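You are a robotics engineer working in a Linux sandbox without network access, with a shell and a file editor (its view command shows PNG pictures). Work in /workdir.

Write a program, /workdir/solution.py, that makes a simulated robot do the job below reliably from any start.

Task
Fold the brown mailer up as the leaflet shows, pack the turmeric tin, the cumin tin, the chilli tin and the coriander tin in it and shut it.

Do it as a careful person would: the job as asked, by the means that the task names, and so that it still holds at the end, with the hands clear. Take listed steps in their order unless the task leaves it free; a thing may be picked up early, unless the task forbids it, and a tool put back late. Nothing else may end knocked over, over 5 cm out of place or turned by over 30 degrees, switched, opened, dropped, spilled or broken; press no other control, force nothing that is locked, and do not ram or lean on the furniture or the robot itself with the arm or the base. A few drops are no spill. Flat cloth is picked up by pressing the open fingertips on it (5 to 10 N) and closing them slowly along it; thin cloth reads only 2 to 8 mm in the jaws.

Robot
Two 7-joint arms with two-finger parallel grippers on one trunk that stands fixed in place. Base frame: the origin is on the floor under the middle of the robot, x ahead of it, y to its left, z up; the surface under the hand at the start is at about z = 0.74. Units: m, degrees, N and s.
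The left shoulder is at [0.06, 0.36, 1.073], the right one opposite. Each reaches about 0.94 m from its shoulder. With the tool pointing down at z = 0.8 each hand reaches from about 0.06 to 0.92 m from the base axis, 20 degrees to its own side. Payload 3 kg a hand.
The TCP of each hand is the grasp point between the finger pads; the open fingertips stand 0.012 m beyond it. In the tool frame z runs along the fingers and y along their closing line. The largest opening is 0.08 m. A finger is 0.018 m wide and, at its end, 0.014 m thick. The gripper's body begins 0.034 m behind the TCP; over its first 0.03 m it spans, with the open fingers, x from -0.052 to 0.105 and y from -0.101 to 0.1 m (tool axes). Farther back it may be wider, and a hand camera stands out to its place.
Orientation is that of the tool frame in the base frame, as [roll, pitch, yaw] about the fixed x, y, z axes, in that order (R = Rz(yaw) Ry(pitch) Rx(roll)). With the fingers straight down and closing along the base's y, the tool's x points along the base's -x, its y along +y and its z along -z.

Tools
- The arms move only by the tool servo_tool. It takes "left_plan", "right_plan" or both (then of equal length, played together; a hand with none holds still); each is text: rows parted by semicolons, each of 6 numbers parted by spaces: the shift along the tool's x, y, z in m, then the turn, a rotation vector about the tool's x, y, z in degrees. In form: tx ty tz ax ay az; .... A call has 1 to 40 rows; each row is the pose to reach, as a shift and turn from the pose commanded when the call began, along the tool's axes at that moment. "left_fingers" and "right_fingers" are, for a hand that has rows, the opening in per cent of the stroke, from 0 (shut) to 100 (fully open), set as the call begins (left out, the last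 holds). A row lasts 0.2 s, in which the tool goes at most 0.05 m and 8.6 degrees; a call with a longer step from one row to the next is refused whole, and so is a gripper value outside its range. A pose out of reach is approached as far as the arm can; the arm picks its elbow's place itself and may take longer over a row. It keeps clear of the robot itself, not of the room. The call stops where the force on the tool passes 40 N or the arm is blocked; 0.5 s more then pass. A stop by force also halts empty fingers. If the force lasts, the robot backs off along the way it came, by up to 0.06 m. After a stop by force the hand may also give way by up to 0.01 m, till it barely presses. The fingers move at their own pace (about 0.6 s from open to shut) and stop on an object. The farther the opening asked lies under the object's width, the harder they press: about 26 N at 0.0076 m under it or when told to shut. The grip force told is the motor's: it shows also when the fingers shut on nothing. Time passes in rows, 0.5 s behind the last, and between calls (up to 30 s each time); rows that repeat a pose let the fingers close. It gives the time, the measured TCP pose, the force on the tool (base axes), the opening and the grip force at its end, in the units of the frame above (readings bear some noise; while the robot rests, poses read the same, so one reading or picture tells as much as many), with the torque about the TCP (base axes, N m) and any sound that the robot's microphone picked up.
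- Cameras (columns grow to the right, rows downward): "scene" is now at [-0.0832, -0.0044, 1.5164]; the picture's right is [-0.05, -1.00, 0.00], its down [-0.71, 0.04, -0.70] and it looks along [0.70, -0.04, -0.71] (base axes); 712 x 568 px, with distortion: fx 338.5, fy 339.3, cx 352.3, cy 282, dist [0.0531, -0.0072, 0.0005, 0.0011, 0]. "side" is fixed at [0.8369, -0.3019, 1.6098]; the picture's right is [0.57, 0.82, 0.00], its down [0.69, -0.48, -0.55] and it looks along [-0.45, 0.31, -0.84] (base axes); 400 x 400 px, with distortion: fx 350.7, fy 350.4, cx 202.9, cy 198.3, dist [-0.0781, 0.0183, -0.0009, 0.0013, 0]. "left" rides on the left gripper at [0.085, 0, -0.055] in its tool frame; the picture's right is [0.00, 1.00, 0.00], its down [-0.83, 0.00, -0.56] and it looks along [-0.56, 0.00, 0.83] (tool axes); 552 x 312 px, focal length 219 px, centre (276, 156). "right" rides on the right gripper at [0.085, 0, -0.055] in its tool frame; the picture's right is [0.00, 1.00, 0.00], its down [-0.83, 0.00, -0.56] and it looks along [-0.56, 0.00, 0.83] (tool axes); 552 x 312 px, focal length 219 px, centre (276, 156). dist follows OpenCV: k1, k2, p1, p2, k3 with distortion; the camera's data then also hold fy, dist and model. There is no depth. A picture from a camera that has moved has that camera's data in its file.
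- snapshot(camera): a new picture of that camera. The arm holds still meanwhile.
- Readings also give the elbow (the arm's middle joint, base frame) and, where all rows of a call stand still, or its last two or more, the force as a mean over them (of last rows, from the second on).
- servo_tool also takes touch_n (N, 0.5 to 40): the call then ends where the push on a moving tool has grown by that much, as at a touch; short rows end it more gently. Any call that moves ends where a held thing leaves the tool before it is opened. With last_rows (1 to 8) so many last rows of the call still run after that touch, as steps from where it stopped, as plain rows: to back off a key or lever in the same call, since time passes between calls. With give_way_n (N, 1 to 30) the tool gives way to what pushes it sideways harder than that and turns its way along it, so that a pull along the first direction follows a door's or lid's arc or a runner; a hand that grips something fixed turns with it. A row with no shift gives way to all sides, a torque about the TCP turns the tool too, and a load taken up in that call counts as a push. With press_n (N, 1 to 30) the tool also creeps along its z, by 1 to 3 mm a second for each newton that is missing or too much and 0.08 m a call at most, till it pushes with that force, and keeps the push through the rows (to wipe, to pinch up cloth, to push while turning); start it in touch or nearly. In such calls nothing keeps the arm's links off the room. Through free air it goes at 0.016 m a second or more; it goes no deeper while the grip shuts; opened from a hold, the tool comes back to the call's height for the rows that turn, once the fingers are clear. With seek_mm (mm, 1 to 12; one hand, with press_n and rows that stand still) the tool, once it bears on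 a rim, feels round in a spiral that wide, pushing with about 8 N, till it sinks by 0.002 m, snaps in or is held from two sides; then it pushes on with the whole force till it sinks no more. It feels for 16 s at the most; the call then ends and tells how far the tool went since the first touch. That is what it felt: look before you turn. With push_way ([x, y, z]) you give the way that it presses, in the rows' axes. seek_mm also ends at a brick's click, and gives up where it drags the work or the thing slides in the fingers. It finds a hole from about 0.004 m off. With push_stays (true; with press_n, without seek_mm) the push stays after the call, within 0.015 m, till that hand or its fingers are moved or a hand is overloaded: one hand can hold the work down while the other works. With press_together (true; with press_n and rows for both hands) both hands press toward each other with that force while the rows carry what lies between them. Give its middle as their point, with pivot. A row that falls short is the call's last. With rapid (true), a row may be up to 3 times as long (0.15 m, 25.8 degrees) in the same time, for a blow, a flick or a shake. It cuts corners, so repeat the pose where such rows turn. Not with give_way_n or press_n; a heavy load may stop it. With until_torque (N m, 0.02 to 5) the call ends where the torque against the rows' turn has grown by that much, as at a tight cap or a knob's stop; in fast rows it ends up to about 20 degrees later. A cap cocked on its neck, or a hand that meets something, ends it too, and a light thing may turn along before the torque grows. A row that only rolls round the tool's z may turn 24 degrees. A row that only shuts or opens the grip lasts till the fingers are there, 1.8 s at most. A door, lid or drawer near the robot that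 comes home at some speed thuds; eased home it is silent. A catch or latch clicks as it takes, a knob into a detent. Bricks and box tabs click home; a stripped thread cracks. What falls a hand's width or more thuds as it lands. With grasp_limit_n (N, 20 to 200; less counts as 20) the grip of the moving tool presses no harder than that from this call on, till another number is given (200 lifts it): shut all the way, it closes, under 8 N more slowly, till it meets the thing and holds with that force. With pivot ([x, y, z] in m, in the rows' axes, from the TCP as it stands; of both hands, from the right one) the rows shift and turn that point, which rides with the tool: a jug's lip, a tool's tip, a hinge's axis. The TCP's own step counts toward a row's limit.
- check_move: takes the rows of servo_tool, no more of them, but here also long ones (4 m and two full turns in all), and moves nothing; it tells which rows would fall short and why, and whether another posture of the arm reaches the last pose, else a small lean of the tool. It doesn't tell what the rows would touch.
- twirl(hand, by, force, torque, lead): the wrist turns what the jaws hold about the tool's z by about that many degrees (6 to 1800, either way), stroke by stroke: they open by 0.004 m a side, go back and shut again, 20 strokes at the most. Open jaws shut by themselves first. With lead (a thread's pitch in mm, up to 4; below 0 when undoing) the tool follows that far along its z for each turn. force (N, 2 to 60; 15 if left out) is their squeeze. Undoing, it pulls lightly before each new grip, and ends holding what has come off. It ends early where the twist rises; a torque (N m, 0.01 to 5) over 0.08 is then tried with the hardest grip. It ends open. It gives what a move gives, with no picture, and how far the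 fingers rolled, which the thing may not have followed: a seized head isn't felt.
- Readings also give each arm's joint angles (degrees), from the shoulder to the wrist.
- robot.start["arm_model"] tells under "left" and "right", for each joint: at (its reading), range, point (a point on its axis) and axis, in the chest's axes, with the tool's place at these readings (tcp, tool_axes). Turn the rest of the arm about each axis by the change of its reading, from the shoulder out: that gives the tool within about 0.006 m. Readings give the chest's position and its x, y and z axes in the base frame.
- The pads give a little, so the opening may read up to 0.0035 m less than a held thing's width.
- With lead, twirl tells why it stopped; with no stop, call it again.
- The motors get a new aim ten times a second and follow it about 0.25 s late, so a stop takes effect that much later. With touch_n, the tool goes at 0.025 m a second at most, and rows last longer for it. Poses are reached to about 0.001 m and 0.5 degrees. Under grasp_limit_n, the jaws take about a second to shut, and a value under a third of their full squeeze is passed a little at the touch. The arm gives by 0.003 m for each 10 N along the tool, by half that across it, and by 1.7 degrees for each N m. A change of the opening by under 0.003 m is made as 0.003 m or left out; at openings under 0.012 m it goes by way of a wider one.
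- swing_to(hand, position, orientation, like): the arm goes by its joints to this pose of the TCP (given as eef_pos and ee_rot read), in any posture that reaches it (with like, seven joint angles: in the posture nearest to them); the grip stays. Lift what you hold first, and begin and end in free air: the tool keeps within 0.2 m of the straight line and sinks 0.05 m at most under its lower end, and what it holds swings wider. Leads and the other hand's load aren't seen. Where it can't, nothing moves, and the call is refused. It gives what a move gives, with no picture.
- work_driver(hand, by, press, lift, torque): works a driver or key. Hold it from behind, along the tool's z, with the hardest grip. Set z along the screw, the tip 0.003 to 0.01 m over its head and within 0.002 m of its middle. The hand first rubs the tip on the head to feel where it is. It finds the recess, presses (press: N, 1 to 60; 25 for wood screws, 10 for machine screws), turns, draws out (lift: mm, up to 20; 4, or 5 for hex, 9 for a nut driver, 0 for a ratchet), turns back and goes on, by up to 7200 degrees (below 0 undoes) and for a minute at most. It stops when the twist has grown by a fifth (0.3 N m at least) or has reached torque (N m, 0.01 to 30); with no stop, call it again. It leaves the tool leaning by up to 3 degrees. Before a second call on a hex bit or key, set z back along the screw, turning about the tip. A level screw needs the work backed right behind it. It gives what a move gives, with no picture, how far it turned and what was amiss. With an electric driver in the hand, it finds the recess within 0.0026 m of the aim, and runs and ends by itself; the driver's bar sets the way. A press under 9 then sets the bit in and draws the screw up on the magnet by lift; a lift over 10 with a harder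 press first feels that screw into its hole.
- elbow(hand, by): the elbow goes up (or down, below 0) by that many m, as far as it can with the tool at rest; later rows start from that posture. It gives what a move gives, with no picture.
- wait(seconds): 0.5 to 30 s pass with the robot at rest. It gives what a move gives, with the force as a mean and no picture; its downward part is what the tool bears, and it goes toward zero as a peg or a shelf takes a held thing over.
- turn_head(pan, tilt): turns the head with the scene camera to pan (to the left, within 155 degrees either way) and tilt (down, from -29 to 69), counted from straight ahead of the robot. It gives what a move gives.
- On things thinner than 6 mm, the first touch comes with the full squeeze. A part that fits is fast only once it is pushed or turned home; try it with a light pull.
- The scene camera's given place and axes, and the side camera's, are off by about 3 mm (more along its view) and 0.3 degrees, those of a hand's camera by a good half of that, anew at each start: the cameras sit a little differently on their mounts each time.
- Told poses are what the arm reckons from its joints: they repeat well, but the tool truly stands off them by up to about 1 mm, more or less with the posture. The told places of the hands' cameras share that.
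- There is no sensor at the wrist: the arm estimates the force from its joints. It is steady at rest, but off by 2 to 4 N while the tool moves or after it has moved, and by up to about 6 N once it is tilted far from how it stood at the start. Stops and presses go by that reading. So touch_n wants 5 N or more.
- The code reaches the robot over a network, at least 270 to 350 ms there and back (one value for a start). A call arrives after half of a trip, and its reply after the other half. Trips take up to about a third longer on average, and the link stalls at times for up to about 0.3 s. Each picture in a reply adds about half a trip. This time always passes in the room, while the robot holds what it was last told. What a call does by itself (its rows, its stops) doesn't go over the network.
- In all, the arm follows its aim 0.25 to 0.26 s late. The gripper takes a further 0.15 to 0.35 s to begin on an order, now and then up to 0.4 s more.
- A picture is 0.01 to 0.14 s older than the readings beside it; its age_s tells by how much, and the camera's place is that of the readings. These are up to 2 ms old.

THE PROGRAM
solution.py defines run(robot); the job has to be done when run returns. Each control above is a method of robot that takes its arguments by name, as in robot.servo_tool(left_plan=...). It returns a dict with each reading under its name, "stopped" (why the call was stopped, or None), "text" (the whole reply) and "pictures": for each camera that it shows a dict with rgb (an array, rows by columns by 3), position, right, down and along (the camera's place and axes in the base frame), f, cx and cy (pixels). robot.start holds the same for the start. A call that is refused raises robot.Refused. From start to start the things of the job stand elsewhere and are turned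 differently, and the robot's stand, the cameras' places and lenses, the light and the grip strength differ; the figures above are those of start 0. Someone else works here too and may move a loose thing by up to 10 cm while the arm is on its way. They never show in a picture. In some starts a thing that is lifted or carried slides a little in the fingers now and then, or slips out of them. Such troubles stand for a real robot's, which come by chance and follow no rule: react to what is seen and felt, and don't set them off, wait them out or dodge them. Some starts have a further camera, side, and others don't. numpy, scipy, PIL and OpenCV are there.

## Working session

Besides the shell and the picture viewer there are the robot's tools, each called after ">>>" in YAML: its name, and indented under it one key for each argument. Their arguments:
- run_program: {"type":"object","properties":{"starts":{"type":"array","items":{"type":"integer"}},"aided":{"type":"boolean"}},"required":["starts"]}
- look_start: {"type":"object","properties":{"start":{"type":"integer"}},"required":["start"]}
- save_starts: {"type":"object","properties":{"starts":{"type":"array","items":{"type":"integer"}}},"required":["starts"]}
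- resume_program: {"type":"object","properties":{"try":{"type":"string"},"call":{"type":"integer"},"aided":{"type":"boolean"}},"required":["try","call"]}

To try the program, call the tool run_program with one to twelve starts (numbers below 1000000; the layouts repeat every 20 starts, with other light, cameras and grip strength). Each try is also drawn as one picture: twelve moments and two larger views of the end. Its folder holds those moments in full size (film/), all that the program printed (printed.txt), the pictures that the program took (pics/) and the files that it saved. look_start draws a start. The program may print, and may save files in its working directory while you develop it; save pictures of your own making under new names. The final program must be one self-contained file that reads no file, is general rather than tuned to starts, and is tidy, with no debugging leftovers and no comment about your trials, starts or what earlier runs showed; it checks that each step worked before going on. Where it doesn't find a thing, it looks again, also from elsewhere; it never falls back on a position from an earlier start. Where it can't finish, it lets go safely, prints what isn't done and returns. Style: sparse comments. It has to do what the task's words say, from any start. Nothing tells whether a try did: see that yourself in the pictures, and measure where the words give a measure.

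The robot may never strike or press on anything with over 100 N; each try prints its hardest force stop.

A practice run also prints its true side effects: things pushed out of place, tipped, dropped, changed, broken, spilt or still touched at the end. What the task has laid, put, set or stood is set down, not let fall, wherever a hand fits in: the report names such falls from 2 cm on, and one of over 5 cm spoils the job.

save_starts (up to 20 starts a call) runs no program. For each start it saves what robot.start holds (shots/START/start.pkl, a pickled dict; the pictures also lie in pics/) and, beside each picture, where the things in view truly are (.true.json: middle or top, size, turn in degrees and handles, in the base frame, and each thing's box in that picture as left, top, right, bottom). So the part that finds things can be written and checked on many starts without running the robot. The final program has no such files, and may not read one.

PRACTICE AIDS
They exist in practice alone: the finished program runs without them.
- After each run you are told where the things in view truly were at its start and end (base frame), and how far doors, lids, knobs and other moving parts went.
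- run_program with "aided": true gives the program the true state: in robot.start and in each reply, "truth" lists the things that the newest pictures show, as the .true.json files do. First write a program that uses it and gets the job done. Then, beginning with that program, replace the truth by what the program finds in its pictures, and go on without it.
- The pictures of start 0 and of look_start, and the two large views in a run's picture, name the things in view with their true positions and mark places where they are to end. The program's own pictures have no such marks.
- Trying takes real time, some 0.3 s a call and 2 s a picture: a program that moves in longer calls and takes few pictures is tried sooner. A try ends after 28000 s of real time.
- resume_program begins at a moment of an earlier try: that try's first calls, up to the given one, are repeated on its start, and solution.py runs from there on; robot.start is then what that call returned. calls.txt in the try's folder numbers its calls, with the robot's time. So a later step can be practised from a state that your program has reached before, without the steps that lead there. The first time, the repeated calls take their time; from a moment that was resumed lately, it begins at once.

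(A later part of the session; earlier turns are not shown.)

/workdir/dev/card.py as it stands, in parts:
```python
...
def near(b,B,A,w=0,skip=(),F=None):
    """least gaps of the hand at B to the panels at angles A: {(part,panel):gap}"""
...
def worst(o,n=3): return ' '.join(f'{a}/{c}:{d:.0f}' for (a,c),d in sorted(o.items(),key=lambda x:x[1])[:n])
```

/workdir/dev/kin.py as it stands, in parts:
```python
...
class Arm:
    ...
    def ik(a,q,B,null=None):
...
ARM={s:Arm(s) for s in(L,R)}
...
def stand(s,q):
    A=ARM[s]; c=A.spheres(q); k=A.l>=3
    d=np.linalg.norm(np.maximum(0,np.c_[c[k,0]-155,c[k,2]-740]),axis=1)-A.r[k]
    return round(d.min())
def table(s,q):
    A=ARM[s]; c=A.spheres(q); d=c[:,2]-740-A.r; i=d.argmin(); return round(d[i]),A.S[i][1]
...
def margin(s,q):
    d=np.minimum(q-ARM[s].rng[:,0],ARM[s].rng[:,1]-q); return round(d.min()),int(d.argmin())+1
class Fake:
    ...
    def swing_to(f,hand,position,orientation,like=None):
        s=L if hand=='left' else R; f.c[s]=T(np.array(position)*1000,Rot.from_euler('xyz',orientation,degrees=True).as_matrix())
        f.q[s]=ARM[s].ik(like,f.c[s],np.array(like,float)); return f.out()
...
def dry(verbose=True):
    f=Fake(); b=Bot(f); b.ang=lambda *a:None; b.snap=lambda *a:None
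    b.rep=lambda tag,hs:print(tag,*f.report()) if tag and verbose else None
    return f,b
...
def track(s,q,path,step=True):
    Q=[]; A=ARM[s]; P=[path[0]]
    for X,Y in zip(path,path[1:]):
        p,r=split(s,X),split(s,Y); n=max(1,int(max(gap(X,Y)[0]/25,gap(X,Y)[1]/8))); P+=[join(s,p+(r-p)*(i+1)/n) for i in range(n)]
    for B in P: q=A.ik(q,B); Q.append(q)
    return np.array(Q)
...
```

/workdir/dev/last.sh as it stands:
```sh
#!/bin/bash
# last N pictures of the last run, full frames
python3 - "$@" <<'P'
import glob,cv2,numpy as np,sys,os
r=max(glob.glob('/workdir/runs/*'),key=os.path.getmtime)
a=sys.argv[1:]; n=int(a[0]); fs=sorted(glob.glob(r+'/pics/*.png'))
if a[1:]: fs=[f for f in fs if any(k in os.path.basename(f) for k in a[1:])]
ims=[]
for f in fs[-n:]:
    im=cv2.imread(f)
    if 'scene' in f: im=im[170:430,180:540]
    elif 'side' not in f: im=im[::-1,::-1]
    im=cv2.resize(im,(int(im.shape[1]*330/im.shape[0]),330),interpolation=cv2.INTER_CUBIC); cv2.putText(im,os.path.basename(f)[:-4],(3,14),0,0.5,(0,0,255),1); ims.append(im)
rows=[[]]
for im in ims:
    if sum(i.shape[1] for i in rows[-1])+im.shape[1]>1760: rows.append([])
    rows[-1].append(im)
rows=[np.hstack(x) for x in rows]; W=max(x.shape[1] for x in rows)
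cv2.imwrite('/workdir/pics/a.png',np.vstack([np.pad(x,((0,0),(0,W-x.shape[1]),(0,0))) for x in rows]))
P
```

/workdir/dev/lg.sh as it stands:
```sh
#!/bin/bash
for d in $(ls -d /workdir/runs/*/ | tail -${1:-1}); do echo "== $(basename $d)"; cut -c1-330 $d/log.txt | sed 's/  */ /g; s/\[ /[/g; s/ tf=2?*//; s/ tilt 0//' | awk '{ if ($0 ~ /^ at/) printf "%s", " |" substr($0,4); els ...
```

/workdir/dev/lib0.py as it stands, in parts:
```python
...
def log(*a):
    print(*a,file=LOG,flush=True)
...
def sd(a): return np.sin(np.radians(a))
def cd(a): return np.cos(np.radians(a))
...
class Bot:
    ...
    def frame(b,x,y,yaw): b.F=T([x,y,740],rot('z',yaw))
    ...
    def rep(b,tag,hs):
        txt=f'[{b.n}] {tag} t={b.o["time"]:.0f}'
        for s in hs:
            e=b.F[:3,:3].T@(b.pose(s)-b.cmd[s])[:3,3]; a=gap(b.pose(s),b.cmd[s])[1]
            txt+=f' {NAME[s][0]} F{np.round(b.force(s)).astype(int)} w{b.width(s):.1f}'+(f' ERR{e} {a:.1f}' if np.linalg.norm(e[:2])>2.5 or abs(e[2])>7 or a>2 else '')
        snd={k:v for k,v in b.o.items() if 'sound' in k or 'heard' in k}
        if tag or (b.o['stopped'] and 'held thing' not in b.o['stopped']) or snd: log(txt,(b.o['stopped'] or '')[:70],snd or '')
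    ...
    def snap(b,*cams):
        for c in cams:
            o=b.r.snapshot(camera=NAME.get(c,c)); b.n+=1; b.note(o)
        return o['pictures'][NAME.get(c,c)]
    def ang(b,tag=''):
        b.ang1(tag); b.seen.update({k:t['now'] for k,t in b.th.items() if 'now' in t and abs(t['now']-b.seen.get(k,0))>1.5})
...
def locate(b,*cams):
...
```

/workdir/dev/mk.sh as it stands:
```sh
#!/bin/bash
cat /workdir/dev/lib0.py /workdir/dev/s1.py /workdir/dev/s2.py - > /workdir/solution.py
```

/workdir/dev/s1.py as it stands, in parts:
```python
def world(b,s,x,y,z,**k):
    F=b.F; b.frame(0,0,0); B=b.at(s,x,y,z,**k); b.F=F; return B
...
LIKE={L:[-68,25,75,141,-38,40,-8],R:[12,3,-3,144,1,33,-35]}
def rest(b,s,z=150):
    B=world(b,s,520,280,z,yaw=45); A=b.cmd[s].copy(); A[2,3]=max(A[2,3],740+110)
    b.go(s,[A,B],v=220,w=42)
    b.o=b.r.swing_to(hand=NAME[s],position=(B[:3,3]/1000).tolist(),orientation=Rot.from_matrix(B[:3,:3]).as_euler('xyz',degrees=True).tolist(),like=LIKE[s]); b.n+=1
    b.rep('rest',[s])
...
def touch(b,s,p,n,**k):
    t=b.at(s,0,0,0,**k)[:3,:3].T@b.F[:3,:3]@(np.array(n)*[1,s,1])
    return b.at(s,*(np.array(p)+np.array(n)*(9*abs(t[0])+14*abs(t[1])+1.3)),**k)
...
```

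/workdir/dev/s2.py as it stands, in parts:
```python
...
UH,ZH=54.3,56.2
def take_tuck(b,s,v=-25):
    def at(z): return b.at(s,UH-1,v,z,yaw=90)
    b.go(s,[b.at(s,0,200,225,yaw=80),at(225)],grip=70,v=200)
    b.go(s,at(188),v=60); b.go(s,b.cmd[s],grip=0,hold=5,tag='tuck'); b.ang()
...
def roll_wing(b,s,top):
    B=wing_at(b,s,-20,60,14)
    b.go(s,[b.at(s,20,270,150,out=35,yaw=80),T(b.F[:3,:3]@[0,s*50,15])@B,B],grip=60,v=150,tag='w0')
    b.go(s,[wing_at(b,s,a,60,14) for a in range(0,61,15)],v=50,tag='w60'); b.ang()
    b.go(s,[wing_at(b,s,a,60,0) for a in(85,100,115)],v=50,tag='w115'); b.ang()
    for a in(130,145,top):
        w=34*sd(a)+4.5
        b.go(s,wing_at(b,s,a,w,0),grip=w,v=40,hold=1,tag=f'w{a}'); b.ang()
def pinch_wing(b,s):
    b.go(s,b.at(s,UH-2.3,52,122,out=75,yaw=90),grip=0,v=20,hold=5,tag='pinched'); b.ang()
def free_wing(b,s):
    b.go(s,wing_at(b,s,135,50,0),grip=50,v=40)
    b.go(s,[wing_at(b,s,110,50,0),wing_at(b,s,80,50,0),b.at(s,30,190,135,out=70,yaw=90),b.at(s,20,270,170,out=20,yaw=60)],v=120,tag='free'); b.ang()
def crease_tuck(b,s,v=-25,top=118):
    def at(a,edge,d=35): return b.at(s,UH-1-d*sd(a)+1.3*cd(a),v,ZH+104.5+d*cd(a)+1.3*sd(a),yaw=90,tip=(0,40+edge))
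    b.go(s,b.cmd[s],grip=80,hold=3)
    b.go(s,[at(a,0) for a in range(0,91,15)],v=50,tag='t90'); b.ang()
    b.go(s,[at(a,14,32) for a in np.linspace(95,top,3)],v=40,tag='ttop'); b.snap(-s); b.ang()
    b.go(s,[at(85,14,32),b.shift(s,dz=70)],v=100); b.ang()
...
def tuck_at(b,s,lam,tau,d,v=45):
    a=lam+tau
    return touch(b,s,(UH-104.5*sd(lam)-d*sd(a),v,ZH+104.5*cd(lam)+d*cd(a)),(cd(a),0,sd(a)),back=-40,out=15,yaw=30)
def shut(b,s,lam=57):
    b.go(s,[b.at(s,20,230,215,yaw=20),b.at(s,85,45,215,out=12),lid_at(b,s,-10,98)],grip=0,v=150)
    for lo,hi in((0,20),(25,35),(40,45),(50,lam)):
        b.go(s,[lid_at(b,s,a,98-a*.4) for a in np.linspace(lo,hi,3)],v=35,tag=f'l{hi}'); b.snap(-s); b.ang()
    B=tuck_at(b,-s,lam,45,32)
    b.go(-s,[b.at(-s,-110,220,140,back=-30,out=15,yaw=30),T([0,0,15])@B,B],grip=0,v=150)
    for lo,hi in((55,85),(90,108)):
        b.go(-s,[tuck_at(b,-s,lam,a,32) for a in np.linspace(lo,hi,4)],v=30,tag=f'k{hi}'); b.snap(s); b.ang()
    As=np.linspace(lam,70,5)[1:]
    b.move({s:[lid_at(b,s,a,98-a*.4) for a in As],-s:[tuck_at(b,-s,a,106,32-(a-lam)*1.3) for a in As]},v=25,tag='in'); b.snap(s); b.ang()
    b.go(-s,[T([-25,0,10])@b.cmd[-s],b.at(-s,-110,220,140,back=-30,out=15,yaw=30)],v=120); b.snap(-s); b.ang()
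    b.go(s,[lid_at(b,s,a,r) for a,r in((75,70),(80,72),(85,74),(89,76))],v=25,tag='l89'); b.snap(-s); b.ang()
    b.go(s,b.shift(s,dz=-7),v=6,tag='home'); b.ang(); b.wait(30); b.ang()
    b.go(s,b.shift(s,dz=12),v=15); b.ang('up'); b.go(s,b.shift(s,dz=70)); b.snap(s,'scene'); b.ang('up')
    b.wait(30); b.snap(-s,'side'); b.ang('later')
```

>>> resume_program:
  try: "055_start8"
  call: 336
  aided: true

```text
start 8: the program ran to its end; ended at 796 s after 74 calls; force stops 1, the hardest at 45 N; side effects: none; picture: runs/056_start8/film.png
truly, at the start (base frame, m): brown mailer middle [0.36, -0.059, 0.741], turned -74.0 degrees; turmeric tin middle [0.498, 0.28, 0.753], turned 157.0 degrees; brown mailer inside top [0.363, -0.058, 0.743], turned -74.0 degrees; cumin tin middle [0.472, 0.191, 0.753], turned 104.0 degrees; chilli tin middle [0.506, -0.215, 0.753], turned -12.0 degrees; coriander tin middle [0.645, -0.335, 0.753], turned -128.0 degrees; brown mailer left lid wing middle [0.488, 0.083, 0.741], turned to 0.0 degrees (shut 90.0, open 0.0); brown mailer left back ear middle [0.406, 0.072, 0.741], turned to 0.0 degrees (shut 90.0, open 0.0); brown mailer tuck flap middle [0.589, 0.005, 0.741], turned to -0.0 degrees (shut 90.0, open 0.0); brown mailer right inner wall middle [0.409, -0.235, 0.741], turned to 0.0 degrees (shut 90.0, open 0.0); leaflet middle [0.735, -0.014, 0.887], turned -89.0 degrees; brown mailer lid middle [0.515, -0.016, 0.741], turned to -0.0 degrees (shut 90.0, open 0.0); brown mailer left inner wall middle [0.311, 0.116, 0.741], turned to 0.0 degrees (shut 90.0, open 0.0); brown mailer right wall top middle [0.401, -0.205, 0.741], turned to 0.0 degrees (shut 90.0, open 0.0); brown mailer left wall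 top middle [0.319, 0.087, 0.741], turned to 0.0 degrees (shut 90.0, open 0.0); brown mailer right back ear middle [0.467, -0.147, 0.741], turned to 0.0 degrees (shut 90.0, open 0.0)
truly, at the end (base frame, m): brown mailer middle [0.499, 0.0, 0.741], turned -90.0 degrees; turmeric tin middle [0.524, 0.03, 0.756], turned -116.0 degrees; brown mailer inside top [0.503, 0.0, 0.743], turned -90.0 degrees; cumin tin middle [0.479, 0.031, 0.756], turned 134.0 degrees; chilli tin middle [0.524, -0.03, 0.756], turned -35.0 degrees; coriander tin middle [0.479, -0.03, 0.756], turned -143.0 degrees; brown mailer right lid wing middle [0.554, -0.102, 0.85], turned to -0.5 degrees (shut 90.0, open 0.0); brown mailer left lid wing middle [0.554, 0.102, 0.85], turned to 0.2 degrees (shut 90.0, open 0.0); brown mailer right wall top middle [0.499, -0.09, 0.796], turned to 91.0 degrees (shut 90.0, open 0.0); brown mailer left wall top middle [0.499, 0.091, 0.796], turned to 91.9 degrees (shut 90.0, open 0.0); brown mailer right outer wall middle [0.499, -0.093, 0.769], turned to 89.5 degrees (shut 90.0, open 0.0); brown mailer right front ear middle [0.469, -0.09, 0.768], turned to 89.5 degrees (shut 90.0, open 0.0); brown mailer right inner wall middle [0.499, -0.086, 0.769], turned to 88.2 degrees (shut 90.0, open 0.0); brown mailer right back ear middle [0.53, -0.09, 0.768], turned to 89.5 degrees (shut 90.0, open 0.0); brown mailer left outer wall middle [0.499, 0.094, 0.769], turned to 89.5 degrees (shut 90.0, open 0.0); brown mailer left back ear middle [0.53, 0.09, 0.768], turned to 89.5 degrees (shut 90.0, open 0.0)
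truly, parts that move: brown mailer left lid wing turns from 90 (shut) to 0 (open) degrees: 0 at the start, 0 to 0.2 on the way, 0.2 at the end; brown mailer left back ear turns from 90 (shut) to 0 (open) degrees: 0 at the start, 0 to 90.1 on the way, 89.5 at the end; brown mailer tuck flap turns from 90 (shut) to 0 (open) degrees: -0 at the start, -0 to 1.4 on the way, 1.4 at the end; brown mailer right inner wall turns from 90 (shut) to 0 (open) degrees: 0 at the start, 0 to 88.2 on the way, 88.2 at the end; brown mailer lid turns from 90 (shut) to 0 (open) degrees: -0 at the start, -0 to 1.2 on the way, 0.8 at the end; brown mailer left inner wall turns from 90 (shut) to 0 (open) degrees: 0 at the start, 0 to 105.6 on the way, 87.4 at the end; brown mailer right wall top turns from 90 (shut) to 0 (open) degrees: 0 at the start, 0 to 91.1 on the way, 91 at the end; brown mailer left wall top turns from 90 (shut) to 0 (open) degrees: 0 at the start, -0.1 to 98.8 on the way, 91.9 at the end
```

```bash
cd /workdir; dev/lg.sh; dev/last.sh 8
```

```text
== 056_start8

[2] rest t=664 l F[1 -1 -1] w29.4 
frame 499.0 0.3 0.0 | [0 0 1] yaw 0 lbe=90 liw=87 low=90 lwt=92 rbe=90 riw=88 row=90 rwt=91
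[13] tin t=675 l F[0 2 2] w38.7 
[16] set t=684 l F[-1 1 3] w38.7 
[21] pushed t=694 l F[0 0 0] w0.0  | [0 0 1] yaw 0 bw=89? fw=89 lfe=90 rfe=90?
[('tur', [25, 30, 16]), ('cum', [110, 370, 13]), ('chi', [81, -290, 13]), ('cor', [146, -335, 13])]
[31] tin t=710 r F[2 1 2] w38.7 
[34] set t=719 r F[0 -1 4] w38.7 
[39] pushed t=729 r F[-2 1 1] w0.0  | [0 0 1] yaw 0 
[('tur', [25, 30, 16]), ('cum', [110, 370, 13]), ('chi', [25, -30, 16]), ('cor', [146, -335, 13])]
[49] tin t=745 l F[-2 1 0] w38.7 
[52] set t=755 l F[0 0 2] w38.7  | [0 0 1] yaw 0 
[('tur', [25, 30, 16]), ('cum', [-20, 31, 16]), ('chi', [25, -30, 16]), ('cor', [146, -335, 13])]
[64] tin t=774 r F[1 -2 1] w38.5 
[67] set t=784 r F[0 -2 4] w38.5  | [0 0 1] yaw 0 
[('tur', [25, 30, 16]), ('cum', [-20, 31, 16]), ('chi', [25, -30, 16]), ('cor', [-20, -30, 16])]
[72] t=795 r F[3 0 0] w44.5 ERR[-24.5 14.2 -2.2] 9.8 stopped in row 8 (right hand): the arm was blocked (forearm on somethi 
 !! ['the right forearm leant on something, up to 62 N', 'hardest press of base, trunk or arm so far: 53 N']
HALT
```

View /workdir/pics/a.png

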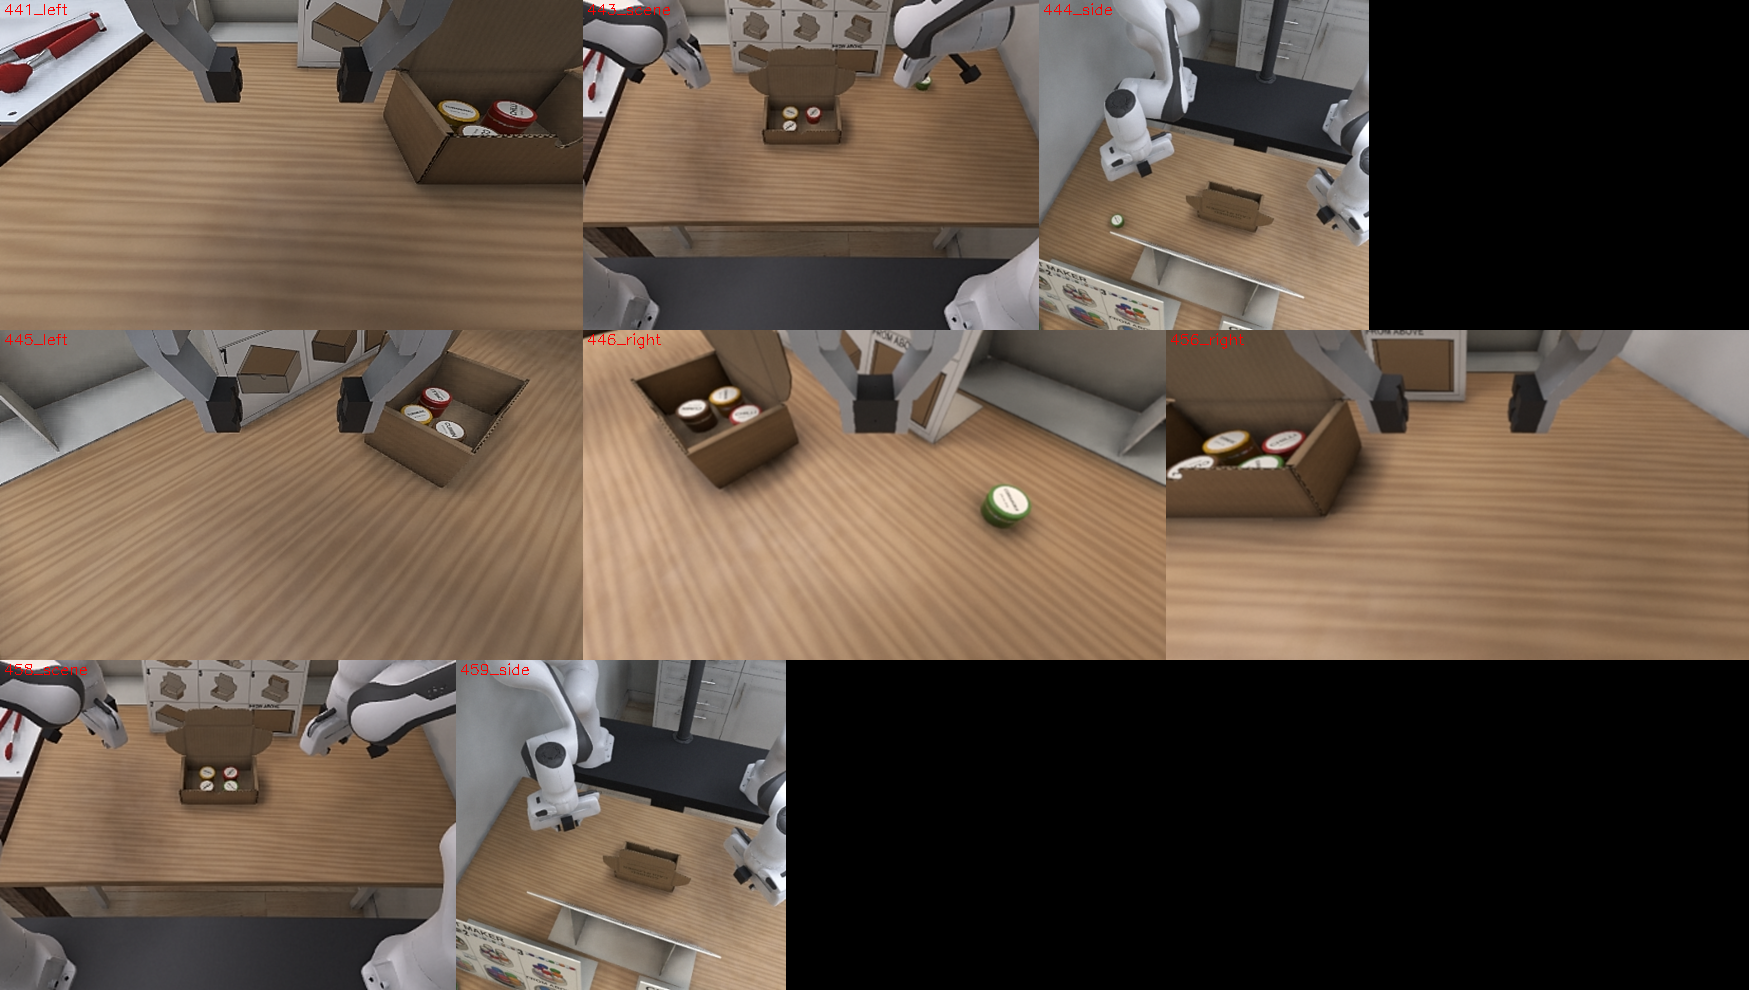

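```bash
cd /workdir; tail -12 runs/056_start8/calls.txt; ls runs/056_start8/pics | tail -5; cat runs/056_start8/pics/$(ls runs/056_start8/pics | grep right.json | tail -1) | head -c 900
```

```text
399 772.0 s servo_tool
400 774.3 s servo_tool
401 780.7 s servo_tool
402 782.6 s servo_tool
403 784.1 s servo_tool
404 786.2 s servo_tool
405 787.7 s servo_tool
406 790.9 s servo_tool
407 791.3 s snapshot
408 794.6 s servo_tool
409 795.1 s snapshot
410 795.7 s snapshot
456_right.png
458_scene.json
458_scene.png
459_side.json
459_side.png
{"position": [0.3142, -0.2118, 0.9019], "right": [0.0013, 1.0, 0.0004], "down": [0.7153, -0.0012, 0.6988], "along": [0.6988, -0.0007, -0.7153], "f": 218.8, "cx": 276.0, "cy": 156.0, "age_s": 0.044}
```

```bash
cd /workdir
cd dev; cat > d2.py <<'E'
from card import *
exec(open('s1.py').read()); exec(open('s2.py').read())
LIKE[L]=LIKE[R]
for A in (R,L):
    f,b=dry(); b.frame(500,0,0); rest(b,L); rest(b,R)
    print('== tuck holder',NAME[A])
    take_tuck(b,A); roll_wing(b,-A,160); pinch_wing(b,-A); crease_tuck(b,A)
    print(f.q)
    free_wing(b,-A); rest(b,A); rest(b,-A)
E
python3 d2.py 2>&1 | cut -c1-200
python3 - <<'E'
from card import *
exec(open('s1.py').read()); exec(open('s2.py').read())
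f,b=dry(); b.frame(500,0,0)
for s in (L,R):
  for back,out,yaw in ((-40,15,30),(-25,15,30),(-20,25,30),(-15,30,0),(-10,45,0),(-20,40,20),(0,60,0),(0,60,90),(-20,60,90),(-25,15,90),(-25,10,180)):
    a=57+106; 
    B=touch(b,s,(UH-104.5*sd(57)-32*sd(a),45,ZH+104.5*cd(57)+32*cd(a)),(cd(a),0,sd(a)),back=back,out=out,yaw=yaw)
    q0=ARM[s].ik(LIKE[R],world(b,s,520,280,150,yaw=45),np.array(LIKE[R],float))
    Q=track(s,q0,[world(b,s,520,280,150,yaw=45),B]); q=Q[-1]
    A=dict(fw=90,bw=90,lid=57,tf=106,llw=90,rlw=90,low=90,row=90,lwt=90,rwt=90,liw=90,riw=90,lfe=90,rfe=90,lbe=90,rbe=90)
    print(s,back,out,yaw,margin(s,q),stand(s,q),table(s,q),worst(near(b,B,A)))
E
```

```text
rest arms (212, 'knob', 'bulge') stand 355 joint (30, 4, 'l') table (195, 'body') wall 93
rest arms (286, 'bulge', 'bulge') stand 355 joint (30, 4, 'r') table (195, 'body') wall 79
== tuck holder right
tuck arms (93, 'bulge', 'bulge') stand 356 joint (31, 4, 'r') table (210, 'body') wall 81
w0 arms (94, 'bulge', 'bulge') stand 335 joint (30, 4, 'l') table (33, 'cam') wall 112
w60 arms (90, 'box', 'box') stand 339 joint (50, 4, 'l') table (33, 'cam') wall 112
w115 arms (67, 'box', 'box') stand 322 joint (47, 4, 'l') table (33, 'cam') wall 112
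w130 arms (64, 'box', 'box') stand 315 joint (47, 4, 'l') table (33, 'cam') wall 112
w145 arms (60, 'box', 'box') stand 318 joint (48, 4, 'l') table (33, 'cam') wall 112
w160 arms (57, 'box', 'box') stand 321 joint (49, 4, 'l') table (33, 'cam') wall 112
pinched arms (58, 'box', 'box') stand 324 joint (49, 4, 'l') table (33, 'cam') wall 112
t90 arms (58, 'box', 'box') stand 312 joint (51, 4, 'r') table (207, 'body') wall 112
ttop arms (53, 'box', 'body') stand 296 joint (49, 4, 'r') table (192, 'body') wall 112
{1: array([   2.8,   30.4,   12.3,  124.7,   93. ,   65.2, -154.1]), -1: array([ 30.5,   9.8,  12.9, 122.3,  -2.9,  48.2, -44.8])}
free arms (62, 'box', 'body') stand 306 joint (31, 4, 'l') table (33, 'cam') wall 112
rest arms (126, 'bulge', 'l6') stand 343 joint (30, 4, 'r') table (195, 'body') wall 81
rest arms (330, 'bulge', 'bulge') stand 355 joint (30, 4, 'l') table (195, 'body') wall 80
rest arms (212, 'knob', 'bulge') stand 355 joint (30, 4, 'l') table (195, 'body') wall 93
rest arms (286, 'bulge', 'bulge') stand 355 joint (30, 4, 'r') table (195, 'body') wall 79
== tuck holder left
tuck arms (93, 'bulge', 'bulge') stand 356 joint (31, 4, 'l') table (210, 'body') wall 80
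w0 arms (94, 'bulge', 'bulge') stand 335 joint (30, 4, 'r') table (33, 'cam') wall 51
w60 arms (90, 'box', 'box') stand 339 joint (50, 4, 'r') table (33, 'cam') wall 68
w115 arms (67, 'box', 'box') stand 322 joint (47, 4, 'r') table (33, 'cam') wall 76
w130 arms (64, 'box', 'box') stand 315 joint (47, 4, 'r') table (33, 'cam') wall 87
w145 arms (60, 'box', 'box') stand 318 joint (48, 4, 'r') table (33, 'cam') wall 91
w160 arms (57, 'box', 'box') stand 321 joint (49, 4, 'r') table (33, 'cam') wall 93
pinched arms (58, 'box', 'box') stand 324 joint (49, 4, 'r') table (33, 'cam') wall 92
t90 arms (58, 'box', 'box') stand 312 joint (51, 4, 'l') table (207, 'body') wall 92
ttop arms (53, 'body', 'box') stand 296 joint (49, 4, 'l') table (192, 'body') wall 92
{1: array([ 30.5,   9.8,  12.9, 122.3,  -2.9,  48.2, -44.8]), -1: array([   2.8,   30.4,   12.3,  124.7,   93. ,   65.2, -154.1])}
free arms (62, 'body', 'box') stand 306 joint (31, 4, 'r') table (33, 'cam') wall 49
rest arms (126, 'l6', 'bulge') stand 343 joint (30, 4, 'l') table (195, 'body') wall 72
rest arms (330, 'bulge', 'bulge') stand 355 joint (30, 4, 'r') table (195, 'body') wall 72
1 -40 15 30 (-1, 6) 135 (62, 'cam') f+/tf:0 f-/tf:4 f+/lid:18
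1 -25 15 30 (13, 6) 195 (90, 'cam') f+/tf:-0 f-/tf:6 f+/lid:15
1 -20 25 30 (21, 5) 197 (89, 'cam') f+/tf:1 f-/tf:7 f+/lid:14
1 -15 30 0 (39, 4) 204 (80, 'body') f+/tf:1 f-/tf:2 body/lid:13
1 -10 45 0 (33, 4) 207 (54, 'body') f+/tf:-0 f-/tf:3 body/lid:8
1 -20 40 20 (23, 5) 187 (72, 'body') f+/tf:0 f-/tf:6 body/lid:15
1 0 60 0 (33, 4) 214 (28, 'body') body/lid:0 f+/tf:1 f-/tf:3
1 0 60 90 (33, 4) 217 (27, 'cam') f+/tf:-3 f+/lid:-2 body/lid:0
1 -20 60 90 (27, 7) 193 (24, 'cam') f+/tf:1 body/lid:11 f-/tf:11
1 -25 15 90 (13, 6) 196 (90, 'body') f+/tf:-0 f-/tf:10 f+/lid:14
1 -25 10 180 (13, 6) 248 (109, 'body') f+/tf:1 f-/tf:1 f+/lid:16
-1 -40 15 30 (-1, 6) 135 (62, 'cam') f-/tf:1 f+/tf:4 f-/lid:18
-1 -25 15 30 (13, 6) 195 (90, 'cam') f-/tf:-0 f+/tf:6 f-/lid:15
-1 -20 25 30 (21, 5) 197 (89, 'cam') f-/tf:1 f+/tf:7 f-/lid:14
-1 -15 30 0 (39, 4) 204 (80, 'body') f-/tf:1 f+/tf:2 body/lid:13
-1 -10 45 0 (33, 4) 207 (54, 'body') f-/tf:0 f+/tf:3 body/lid:8
-1 -20 40 20 (23, 5) 187 (72, 'body') f-/tf:1 f+/tf:6 body/lid:15
-1 0 60 0 (33, 4) 214 (28, 'body') f-/tf:0 body/lid:0 f+/tf:3
-1 0 60 90 (33, 4) 217 (27, 'cam') f-/tf:-3 f-/lid:-2 body/lid:0
-1 -20 60 90 (27, 7) 193 (24, 'cam') f-/tf:0 body/lid:11 f+/tf:12
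-1 -25 15 90 (13, 6) 196 (90, 'body') f-/tf:-0 f+/tf:10 f-/lid:14
-1 -25 10 180 (13, 6) 248 (109, 'body') f+/tf:0 f-/tf:1 f-/lid:16
```

```bash
cd /workdir; sed -i 's/back=-40,out=15,yaw=30/back=-20,out=25,yaw=30/; s/back=-30,out=15,yaw=30/back=-15,out=20,yaw=30/g' dev/s2.py; sed -i 's/^LIKE=.*/LIKE={L:[-68,25,75,141,-38,40,-8],R:[12,3,-3,144,1,33,-35]}/' dev/s1.py
cat >> dev/s2.py <<'E'
def reset(b,s,z=150):
    B=world(b,s,520,280,z,yaw=45)
    b.o=b.r.swing_to(hand=NAME[s],position=(B[:3,3]/1000).tolist(),orientation=Rot.from_matrix(B[:3,:3]).as_euler('xyz',degrees=True).tolist(),like=LIKE[R]); b.n+=1; b.cmd[s]=B
    b.rep('reset',[s])
E
dev/mk.sh <<'E'
def main(b):
    b.frame(499,0,0)
    LIKE[L]=LIKE[R]
    log(b.o['right_joint angles'],b.o['right_elbow'],b.o['left_joint angles'])
    reset(b,R); reset(b,L)
    locate(b,'scene','side',L,R)
    take_tuck(b,R); b.snap(L,'scene')
    roll_wing(b,L,160); b.snap(L,'scene'); pinch_wing(b,L); b.snap(L,'scene','side')
    crease_tuck(b,R); b.snap('scene'); rest(b,R)
    free_wing(b,L); rest(b,L); b.snap('scene',L); b.ang('end')
E
```

```text
(no output)
```

>>> resume_program:
  try: "056_start8"
  call: 407
  aided: true

```text
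start 8: the program ran to its end; ended at 854 s after 37 calls; force stops 0; side effects: none; picture: runs/057_start8/film.png
truly, at the start (base frame, m): brown mailer middle [0.36, -0.059, 0.741], turned -74.0 degrees; turmeric tin middle [0.498, 0.28, 0.753], turned 157.0 degrees; brown mailer inside top [0.363, -0.058, 0.743], turned -74.0 degrees; cumin tin middle [0.472, 0.191, 0.753], turned 104.0 degrees; chilli tin middle [0.506, -0.215, 0.753], turned -12.0 degrees; coriander tin middle [0.645, -0.335, 0.753], turned -128.0 degrees; brown mailer left lid wing middle [0.488, 0.083, 0.741], turned to 0.0 degrees (shut 90.0, open 0.0); brown mailer left back ear middle [0.406, 0.072, 0.741], turned to 0.0 degrees (shut 90.0, open 0.0); brown mailer tuck flap middle [0.589, 0.005, 0.741], turned to -0.0 degrees (shut 90.0, open 0.0); brown mailer right inner wall middle [0.409, -0.235, 0.741], turned to 0.0 degrees (shut 90.0, open 0.0); leaflet middle [0.735, -0.014, 0.887], turned -89.0 degrees; brown mailer lid middle [0.515, -0.016, 0.741], turned to -0.0 degrees (shut 90.0, open 0.0); brown mailer left inner wall middle [0.311, 0.116, 0.741], turned to 0.0 degrees (shut 90.0, open 0.0); brown mailer right wall top middle [0.401, -0.205, 0.741], turned to 0.0 degrees (shut 90.0, open 0.0); brown mailer left wall top middle [0.319, 0.087, 0.741], turned to 0.0 degrees (shut 90.0, open 0.0); brown mailer right back ear middle [0.467, -0.147, 0.741], turned to 0.0 degrees (shut 90.0, open 0.0)
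truly, at the end (base frame, m): brown mailer middle [0.504, 0.003, 0.741], turned -87.0 degrees; turmeric tin middle [0.527, 0.034, 0.756], turned -114.0 degrees; brown mailer inside top [0.508, 0.003, 0.743], turned -87.0 degrees; cumin tin middle [0.481, 0.031, 0.756], turned 137.0 degrees; chilli tin middle [0.53, -0.026, 0.756], turned -31.0 degrees; coriander tin middle [0.484, -0.029, 0.756], turned -140.0 degrees; brown mailer right lid wing middle [0.564, -0.097, 0.85], turned to -0.5 degrees (shut 90.0, open 0.0); brown mailer left lid wing middle [0.536, 0.082, 0.85], turned to 103.6 degrees (shut 90.0, open 0.0); brown mailer left wall top middle [0.5, 0.093, 0.796], turned to 91.8 degrees (shut 90.0, open 0.0); brown mailer right wall top middle [0.508, -0.087, 0.796], turned to 91.0 degrees (shut 90.0, open 0.0); brown mailer left outer wall middle [0.5, 0.096, 0.769], turned to 89.5 degrees (shut 90.0, open 0.0); brown mailer right outer wall middle [0.508, -0.091, 0.769], turned to 89.5 degrees (shut 90.0, open 0.0); brown mailer left inner wall middle [0.5, 0.089, 0.769], turned to 87.4 degrees (shut 90.0, open 0.0); brown mailer left front ear middle [0.47, 0.091, 0.768], turned to 89.5 degrees (shut 90.0, open 0.0); brown mailer right inner wall middle [0.508, -0.084, 0.769], turned to 88.3 degrees (shut 90.0, open 0.0); brown mailer right front ear middle [0.478, -0.089, 0.768], turned to 89.5 degrees (shut 90.0, open 0.0)
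truly, parts that move: brown mailer left lid wing turns from 90 (shut) to 0 (open) degrees: 0 at the start, 0 to 172 on the way, 103.6 at the end; brown mailer left back ear turns from 90 (shut) to 0 (open) degrees: 0 at the start, 0 to 89.5 on the way, 89.5 at the end; brown mailer tuck flap turns from 90 (shut) to 0 (open) degrees: -0 at the start, -0.5 to 111.2 on the way, 57.7 at the end; brown mailer right inner wall turns from 90 (shut) to 0 (open) degrees: 0 at the start, 0 to 88.3 on the way, 88.3 at the end; brown mailer lid turns from 90 (shut) to 0 (open) degrees: -0 at the start, -1.4 to 1.1 on the way, -0.7 at the end; brown mailer left inner wall turns from 90 (shut) to 0 (open) degrees: 0 at the start, 0 to 87.4 on the way, 87.4 at the end; brown mailer right wall top turns from 90 (shut) to 0 (open) degrees: 0 at the start, 0 to 91 on the way, 91 at the end; brown mailer left wall top turns from 90 (shut) to 0 (open) degrees: 0 at the start, 0 to 91.9 on the way, 91.8 at the end
```

```bash
cd /workdir; dev/lg.sh; dev/last.sh 11
```

```text
== 057_start8

[90.7, -8.4, -75.9, 162.5, -47.1, 14.3, 59.6] [0.1399, -0.3853, 1.3891] [106.3, -31.8, -97.6, 140.1, -46.8, 45.8, -0.9]
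[1] reset t=795 r F[1 0 0] w44.5 
[2] reset t=798 l F[0 1 -1] w44.7 
frame 499.0 0.3 0.0 | [0 0 1] yaw 0 lbe=90 liw=87 low=90 lwt=92 rbe=90 rfe=90? riw=88 row=90 rwt=91
[9] tuck t=810 r F[0 -1 2] w2.9  | [0 1 2] yaw 0 bw=90
[12] w0 t=816 l F[-3 4 2] w59.8 
[13] w60 t=818 l F[0 6 2] w59.5  | [-4 0 2] yaw 0 lfe=90 llw=58
[14] w115 t=820 l F[-2 4 1] w59.8  | [-4 -1 2] yaw 0 llw=116
[15] w130 t=821 l F[-2 4 0] w30.9  | [1 0 2] yaw 0 fw=89 llw=131
[16] w145 t=823 l F[-3 6 2] w24.2  | [1 1 2] yaw 0 llw=145
[17] w160 t=825 l F[-2 3 1] w16.4  | [1 1 2] yaw 0 llw=159
[20] pinched t=828 l F[-2 3 0] w6.2  | [0 0 2] yaw 1 llw=172
[25] t90 t=835 r F[4 -3 7] w80.1  | [2 0 2] yaw 2 tf=83
[26] ttop t=836 r F[2 -3 6] w80.1  | [2 0 2] yaw 2 tf=111 | [3 -1 2] yaw 3 tf=58
[31] rest t=843 r F[1 0 2] w80.1 
[33] free t=849 l F[-2 0 0] w49.7  | [5 3 1] yaw 3 llw=104
[35] rest t=852 l F[-2 2 0] w49.7 
 end at [5 3 1] yaw 3 bw=90? fw=89? lbe=90 lfe=90 liw=87 llw=104 low=90 lwt=92 rbe=90? rfe=90? riw=88 row=90 rwt=91 tf=58?
```

View /workdir/pics/a.png

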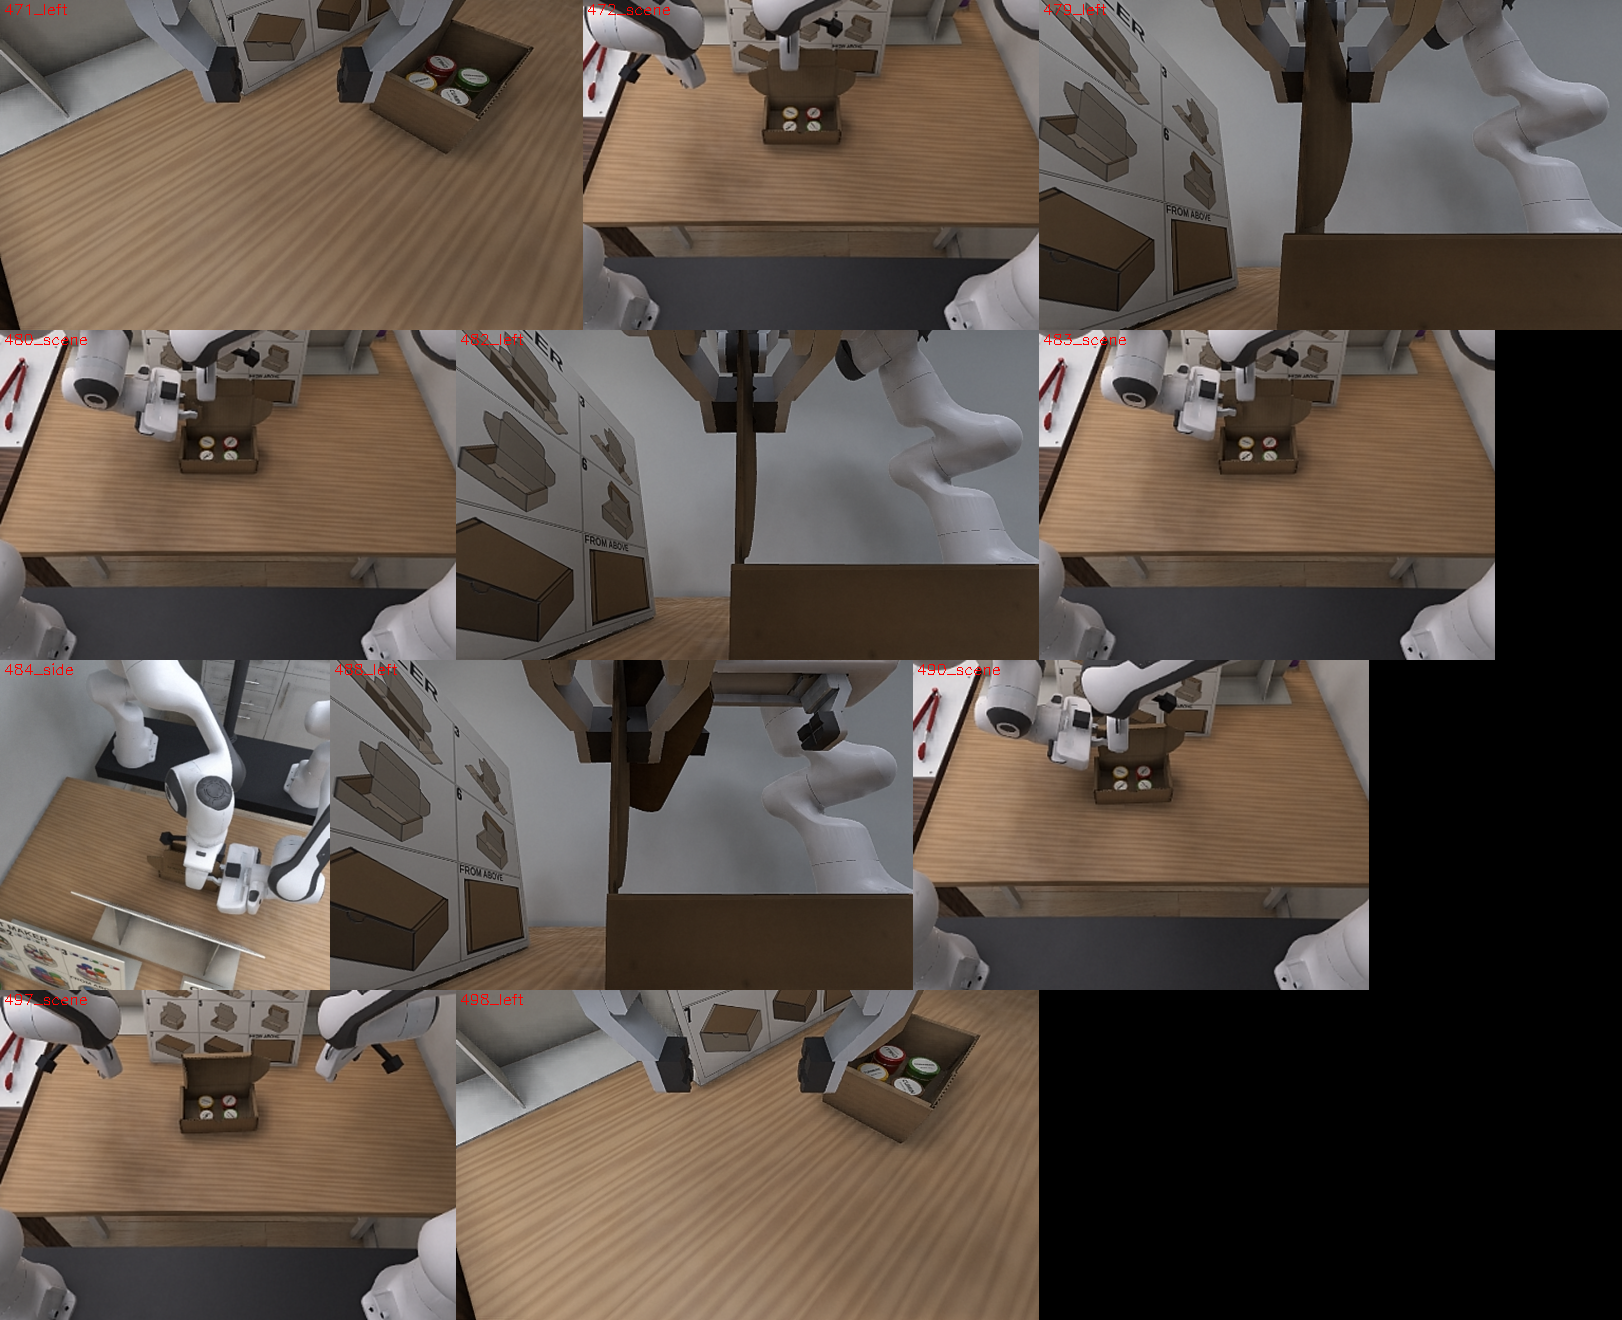

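```bash
cd /workdir
dev/mk.sh <<'E'
def main(b):
    b.frame(502,-1,3)
    LIKE[L]=LIKE[R]
    b.snap('scene','side'); b.ang('start')
    roll_wing(b,R,160); b.snap(R,'scene')
    free_wing(b,R); rest(b,R)
    b.frame(499,0,0)
    free_wing(b,L); rest(b,L); b.snap('scene',L); b.ang('end')
    locate(b,'scene','side',L,R)
    shut(b,L)
E
```

```text
(no output)
```

>>> resume_program:
  try: "057_start8"
  call: 438
  aided: true

```text
start 8: the program ran to its end; ended at 981 s after 53 calls; force stops 0; side effects: none; picture: runs/058_start8/film.png
truly, at the start (base frame, m): brown mailer middle [0.36, -0.059, 0.741], turned -74.0 degrees; turmeric tin middle [0.498, 0.28, 0.753], turned 157.0 degrees; brown mailer inside top [0.363, -0.058, 0.743], turned -74.0 degrees; cumin tin middle [0.472, 0.191, 0.753], turned 104.0 degrees; chilli tin middle [0.506, -0.215, 0.753], turned -12.0 degrees; coriander tin middle [0.645, -0.335, 0.753], turned -128.0 degrees; brown mailer left lid wing middle [0.488, 0.083, 0.741], turned to 0.0 degrees (shut 90.0, open 0.0); brown mailer left back ear middle [0.406, 0.072, 0.741], turned to 0.0 degrees (shut 90.0, open 0.0); brown mailer tuck flap middle [0.589, 0.005, 0.741], turned to -0.0 degrees (shut 90.0, open 0.0); brown mailer right inner wall middle [0.409, -0.235, 0.741], turned to 0.0 degrees (shut 90.0, open 0.0); leaflet middle [0.735, -0.014, 0.887], turned -89.0 degrees; brown mailer lid middle [0.515, -0.016, 0.741], turned to -0.0 degrees (shut 90.0, open 0.0); brown mailer left inner wall middle [0.311, 0.116, 0.741], turned to 0.0 degrees (shut 90.0, open 0.0); brown mailer right wall top middle [0.401, -0.205, 0.741], turned to 0.0 degrees (shut 90.0, open 0.0); brown mailer left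 wall top middle [0.319, 0.087, 0.741], turned to 0.0 degrees (shut 90.0, open 0.0); brown mailer right back ear middle [0.467, -0.147, 0.741], turned to 0.0 degrees (shut 90.0, open 0.0)
truly, at the end (base frame, m): brown mailer middle [0.424, -0.021, 0.741], turned -80.0 degrees; turmeric tin middle [0.449, 0.019, 0.756], turned -106.0 degrees; brown mailer inside top [0.428, -0.021, 0.743], turned -80.0 degrees; cumin tin middle [0.401, 0.009, 0.756], turned 146.0 degrees; chilli tin middle [0.46, -0.046, 0.756], turned -24.0 degrees; coriander tin middle [0.412, -0.057, 0.756], turned -132.0 degrees; brown mailer left lid wing middle [0.438, 0.06, 0.847], turned to 103.2 degrees (shut 90.0, open 0.0); brown mailer lid middle [0.469, -0.014, 0.849], turned to 5.7 degrees (shut 90.0, open 0.0); brown mailer tuck flap middle [0.441, -0.018, 0.91], turned to 59.5 degrees (shut 90.0, open 0.0); brown mailer left wall top middle [0.409, 0.068, 0.796], turned to 91.8 degrees (shut 90.0, open 0.0); brown mailer back wall middle [0.476, -0.012, 0.769], turned to 91.4 degrees (shut 90.0, open 0.0); brown mailer left inner wall middle [0.41, 0.064, 0.769], turned to 87.4 degrees (shut 90.0, open 0.0); brown mailer left outer wall middle [0.408, 0.071, 0.769], turned to 89.5 degrees (shut 90.0, open 0.0); brown mailer right lid wing middle [0.463, -0.098, 0.847], turned to 88.1 degrees (shut 90.0, open 0.0); brown mailer right wall top middle [0.439, -0.11, 0.796], turned to 90.9 degrees (shut 90.0, open 0.0); brown mailer right outer wall middle [0.439, -0.114, 0.769], turned to 89.5 degrees (shut 90.0, open 0.0)
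truly, parts that move: brown mailer left lid wing turns from 90 (shut) to 0 (open) degrees: 0 at the start, 0 to 172 on the way, 103.2 at the end; brown mailer left back ear turns from 90 (shut) to 0 (open) degrees: 0 at the start, 0 to 0 on the way, 0 at the end; brown mailer tuck flap turns from 90 (shut) to 0 (open) degrees: -0 at the start, -0.5 to 111.2 on the way, 59.5 at the end; brown mailer right inner wall turns from 90 (shut) to 0 (open) degrees: 0 at the start, 0 to 88.3 on the way, 88.3 at the end; brown mailer lid turns from 90 (shut) to 0 (open) degrees: -0 at the start, -1.4 to 17.6 on the way, 5.7 at the end; brown mailer left inner wall turns from 90 (shut) to 0 (open) degrees: 0 at the start, 0 to 87.4 on the way, 87.4 at the end; brown mailer right wall top turns from 90 (shut) to 0 (open) degrees: 0 at the start, 0 to 91 on the way, 90.9 at the end; brown mailer left wall top turns from 90 (shut) to 0 (open) degrees: 0 at the start, 0 to 91.9 on the way, 91.8 at the end
```

```bash
cd /workdir; dev/lg.sh; dev/last.sh 14
```

```text
== 058_start8

 start at [0 -1 1] yaw 0 bw=90 fw=89 liw=87 llw=172 low=90 lwt=92 rwt=91 tf=58
[3] w0 t=849 r F[0 -4 1] w60.1 
[4] w60 t=851 r F[2 -6 0] w59.8  | [-2 3 2] yaw -2 rbe=90 rlw=52
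[5] w115 t=853 r F[1 -6 0] w60.1  | [-2 2 2] yaw -1 riw=88 rlw=116 row=90
[6] w130 t=854 r F[0 -4 -1] w31.2  | [1 -1 2] yaw 1 rlw=131
[7] w145 t=856 r F[0 -4 0] w24.2  | [1 -1 2] yaw 1 rlw=144
[8] w160 t=857 r F[-1 -4 0] w16.4  | [0 -1 1] yaw 0 rlw=159
[12] free t=864 r F[2 -1 1] w50.2  | [1 -1 2] yaw 1 rlw=88
[14] rest t=867 r F[1 -2 2] w50.2 
[16] free t=873 l F[-1 1 0] w50.2  | [6 2 1] yaw 3 llw=104 rfe=90
[18] rest t=877 l F[-1 1 0] w50.2 
 end at [6 2 1] yaw 3 bw=90? fw=90? liw=87 llw=104 low=90 lwt=92 rbe=90? rfe=90 riw=88 rlw=88 row=90 rwt=91 tf=58
frame 505.0 1.7 3.1 | [0 0 1] yaw 0 lfe=90
[26] l20 t=887 l F[0 2 1] w0.0  | [-19 0 1] yaw 5 lid=4
[28] l35 t=889 l F[-1 2 1] w0.0  | [-36 -2 1] yaw 7 
[30] l45 t=892 l F[0 2 0] w0.0  | [-48 -3 1] yaw 9 
[32] l57 t=894 l F[0 1 6] w0.0  | [-52 -4 1] yaw 10 lid=8
[35] k85 t=900 r F[-3 -3 3] w0.0  | [-53 -5 1] yaw 12 tf=86
[37] k108 t=903 r F[-1 -3 4] w0.0  | [-53 -5 1] yaw 12 tf=99
[39] in t=905 l F[0 2 4] w0.0 r F[-4 -2 5] w0.0  | [-51 -5 1] yaw 14 lid=18 | [-59 -11 1] yaw 9 lid=13 tf=75
[43] l89 t=911 l F[2 3 10] w0.0  | [-73 -15 1] yaw 9 lid=15 tf=101
[45] home t=914 l F[-3 7 17] w0.0 ERR[1.3 0.6 7.4] 0.4  | [-73 -15 1] yaw 9 tf=105 | [-73 -16 1] yaw 9 
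 up at [-82 -18 1] yaw 7 bw=91 fw=90 lfe=90? liw=87 llw=103 low=90 lwt=92 lid=8 rfe=90? riw=88? rlw=88 row=90? rwt=91 tf=61
 up at [-82 -18 1] yaw 7 bw=91 fw=90? lfe=90? liw=87 llw=103 low=90 lwt=92 lid=6 rfe=90? riw=88? rlw=88 row=90 rwt=91 tf=60
 later at [-82 -18 1] yaw 7 bw=91 fw=90? lfe=90? liw=87 llw=103 low=90 lwt=92 lid=6 rfe=90? riw=88? rlw=88 row=90 rwt=91 tf=60
```

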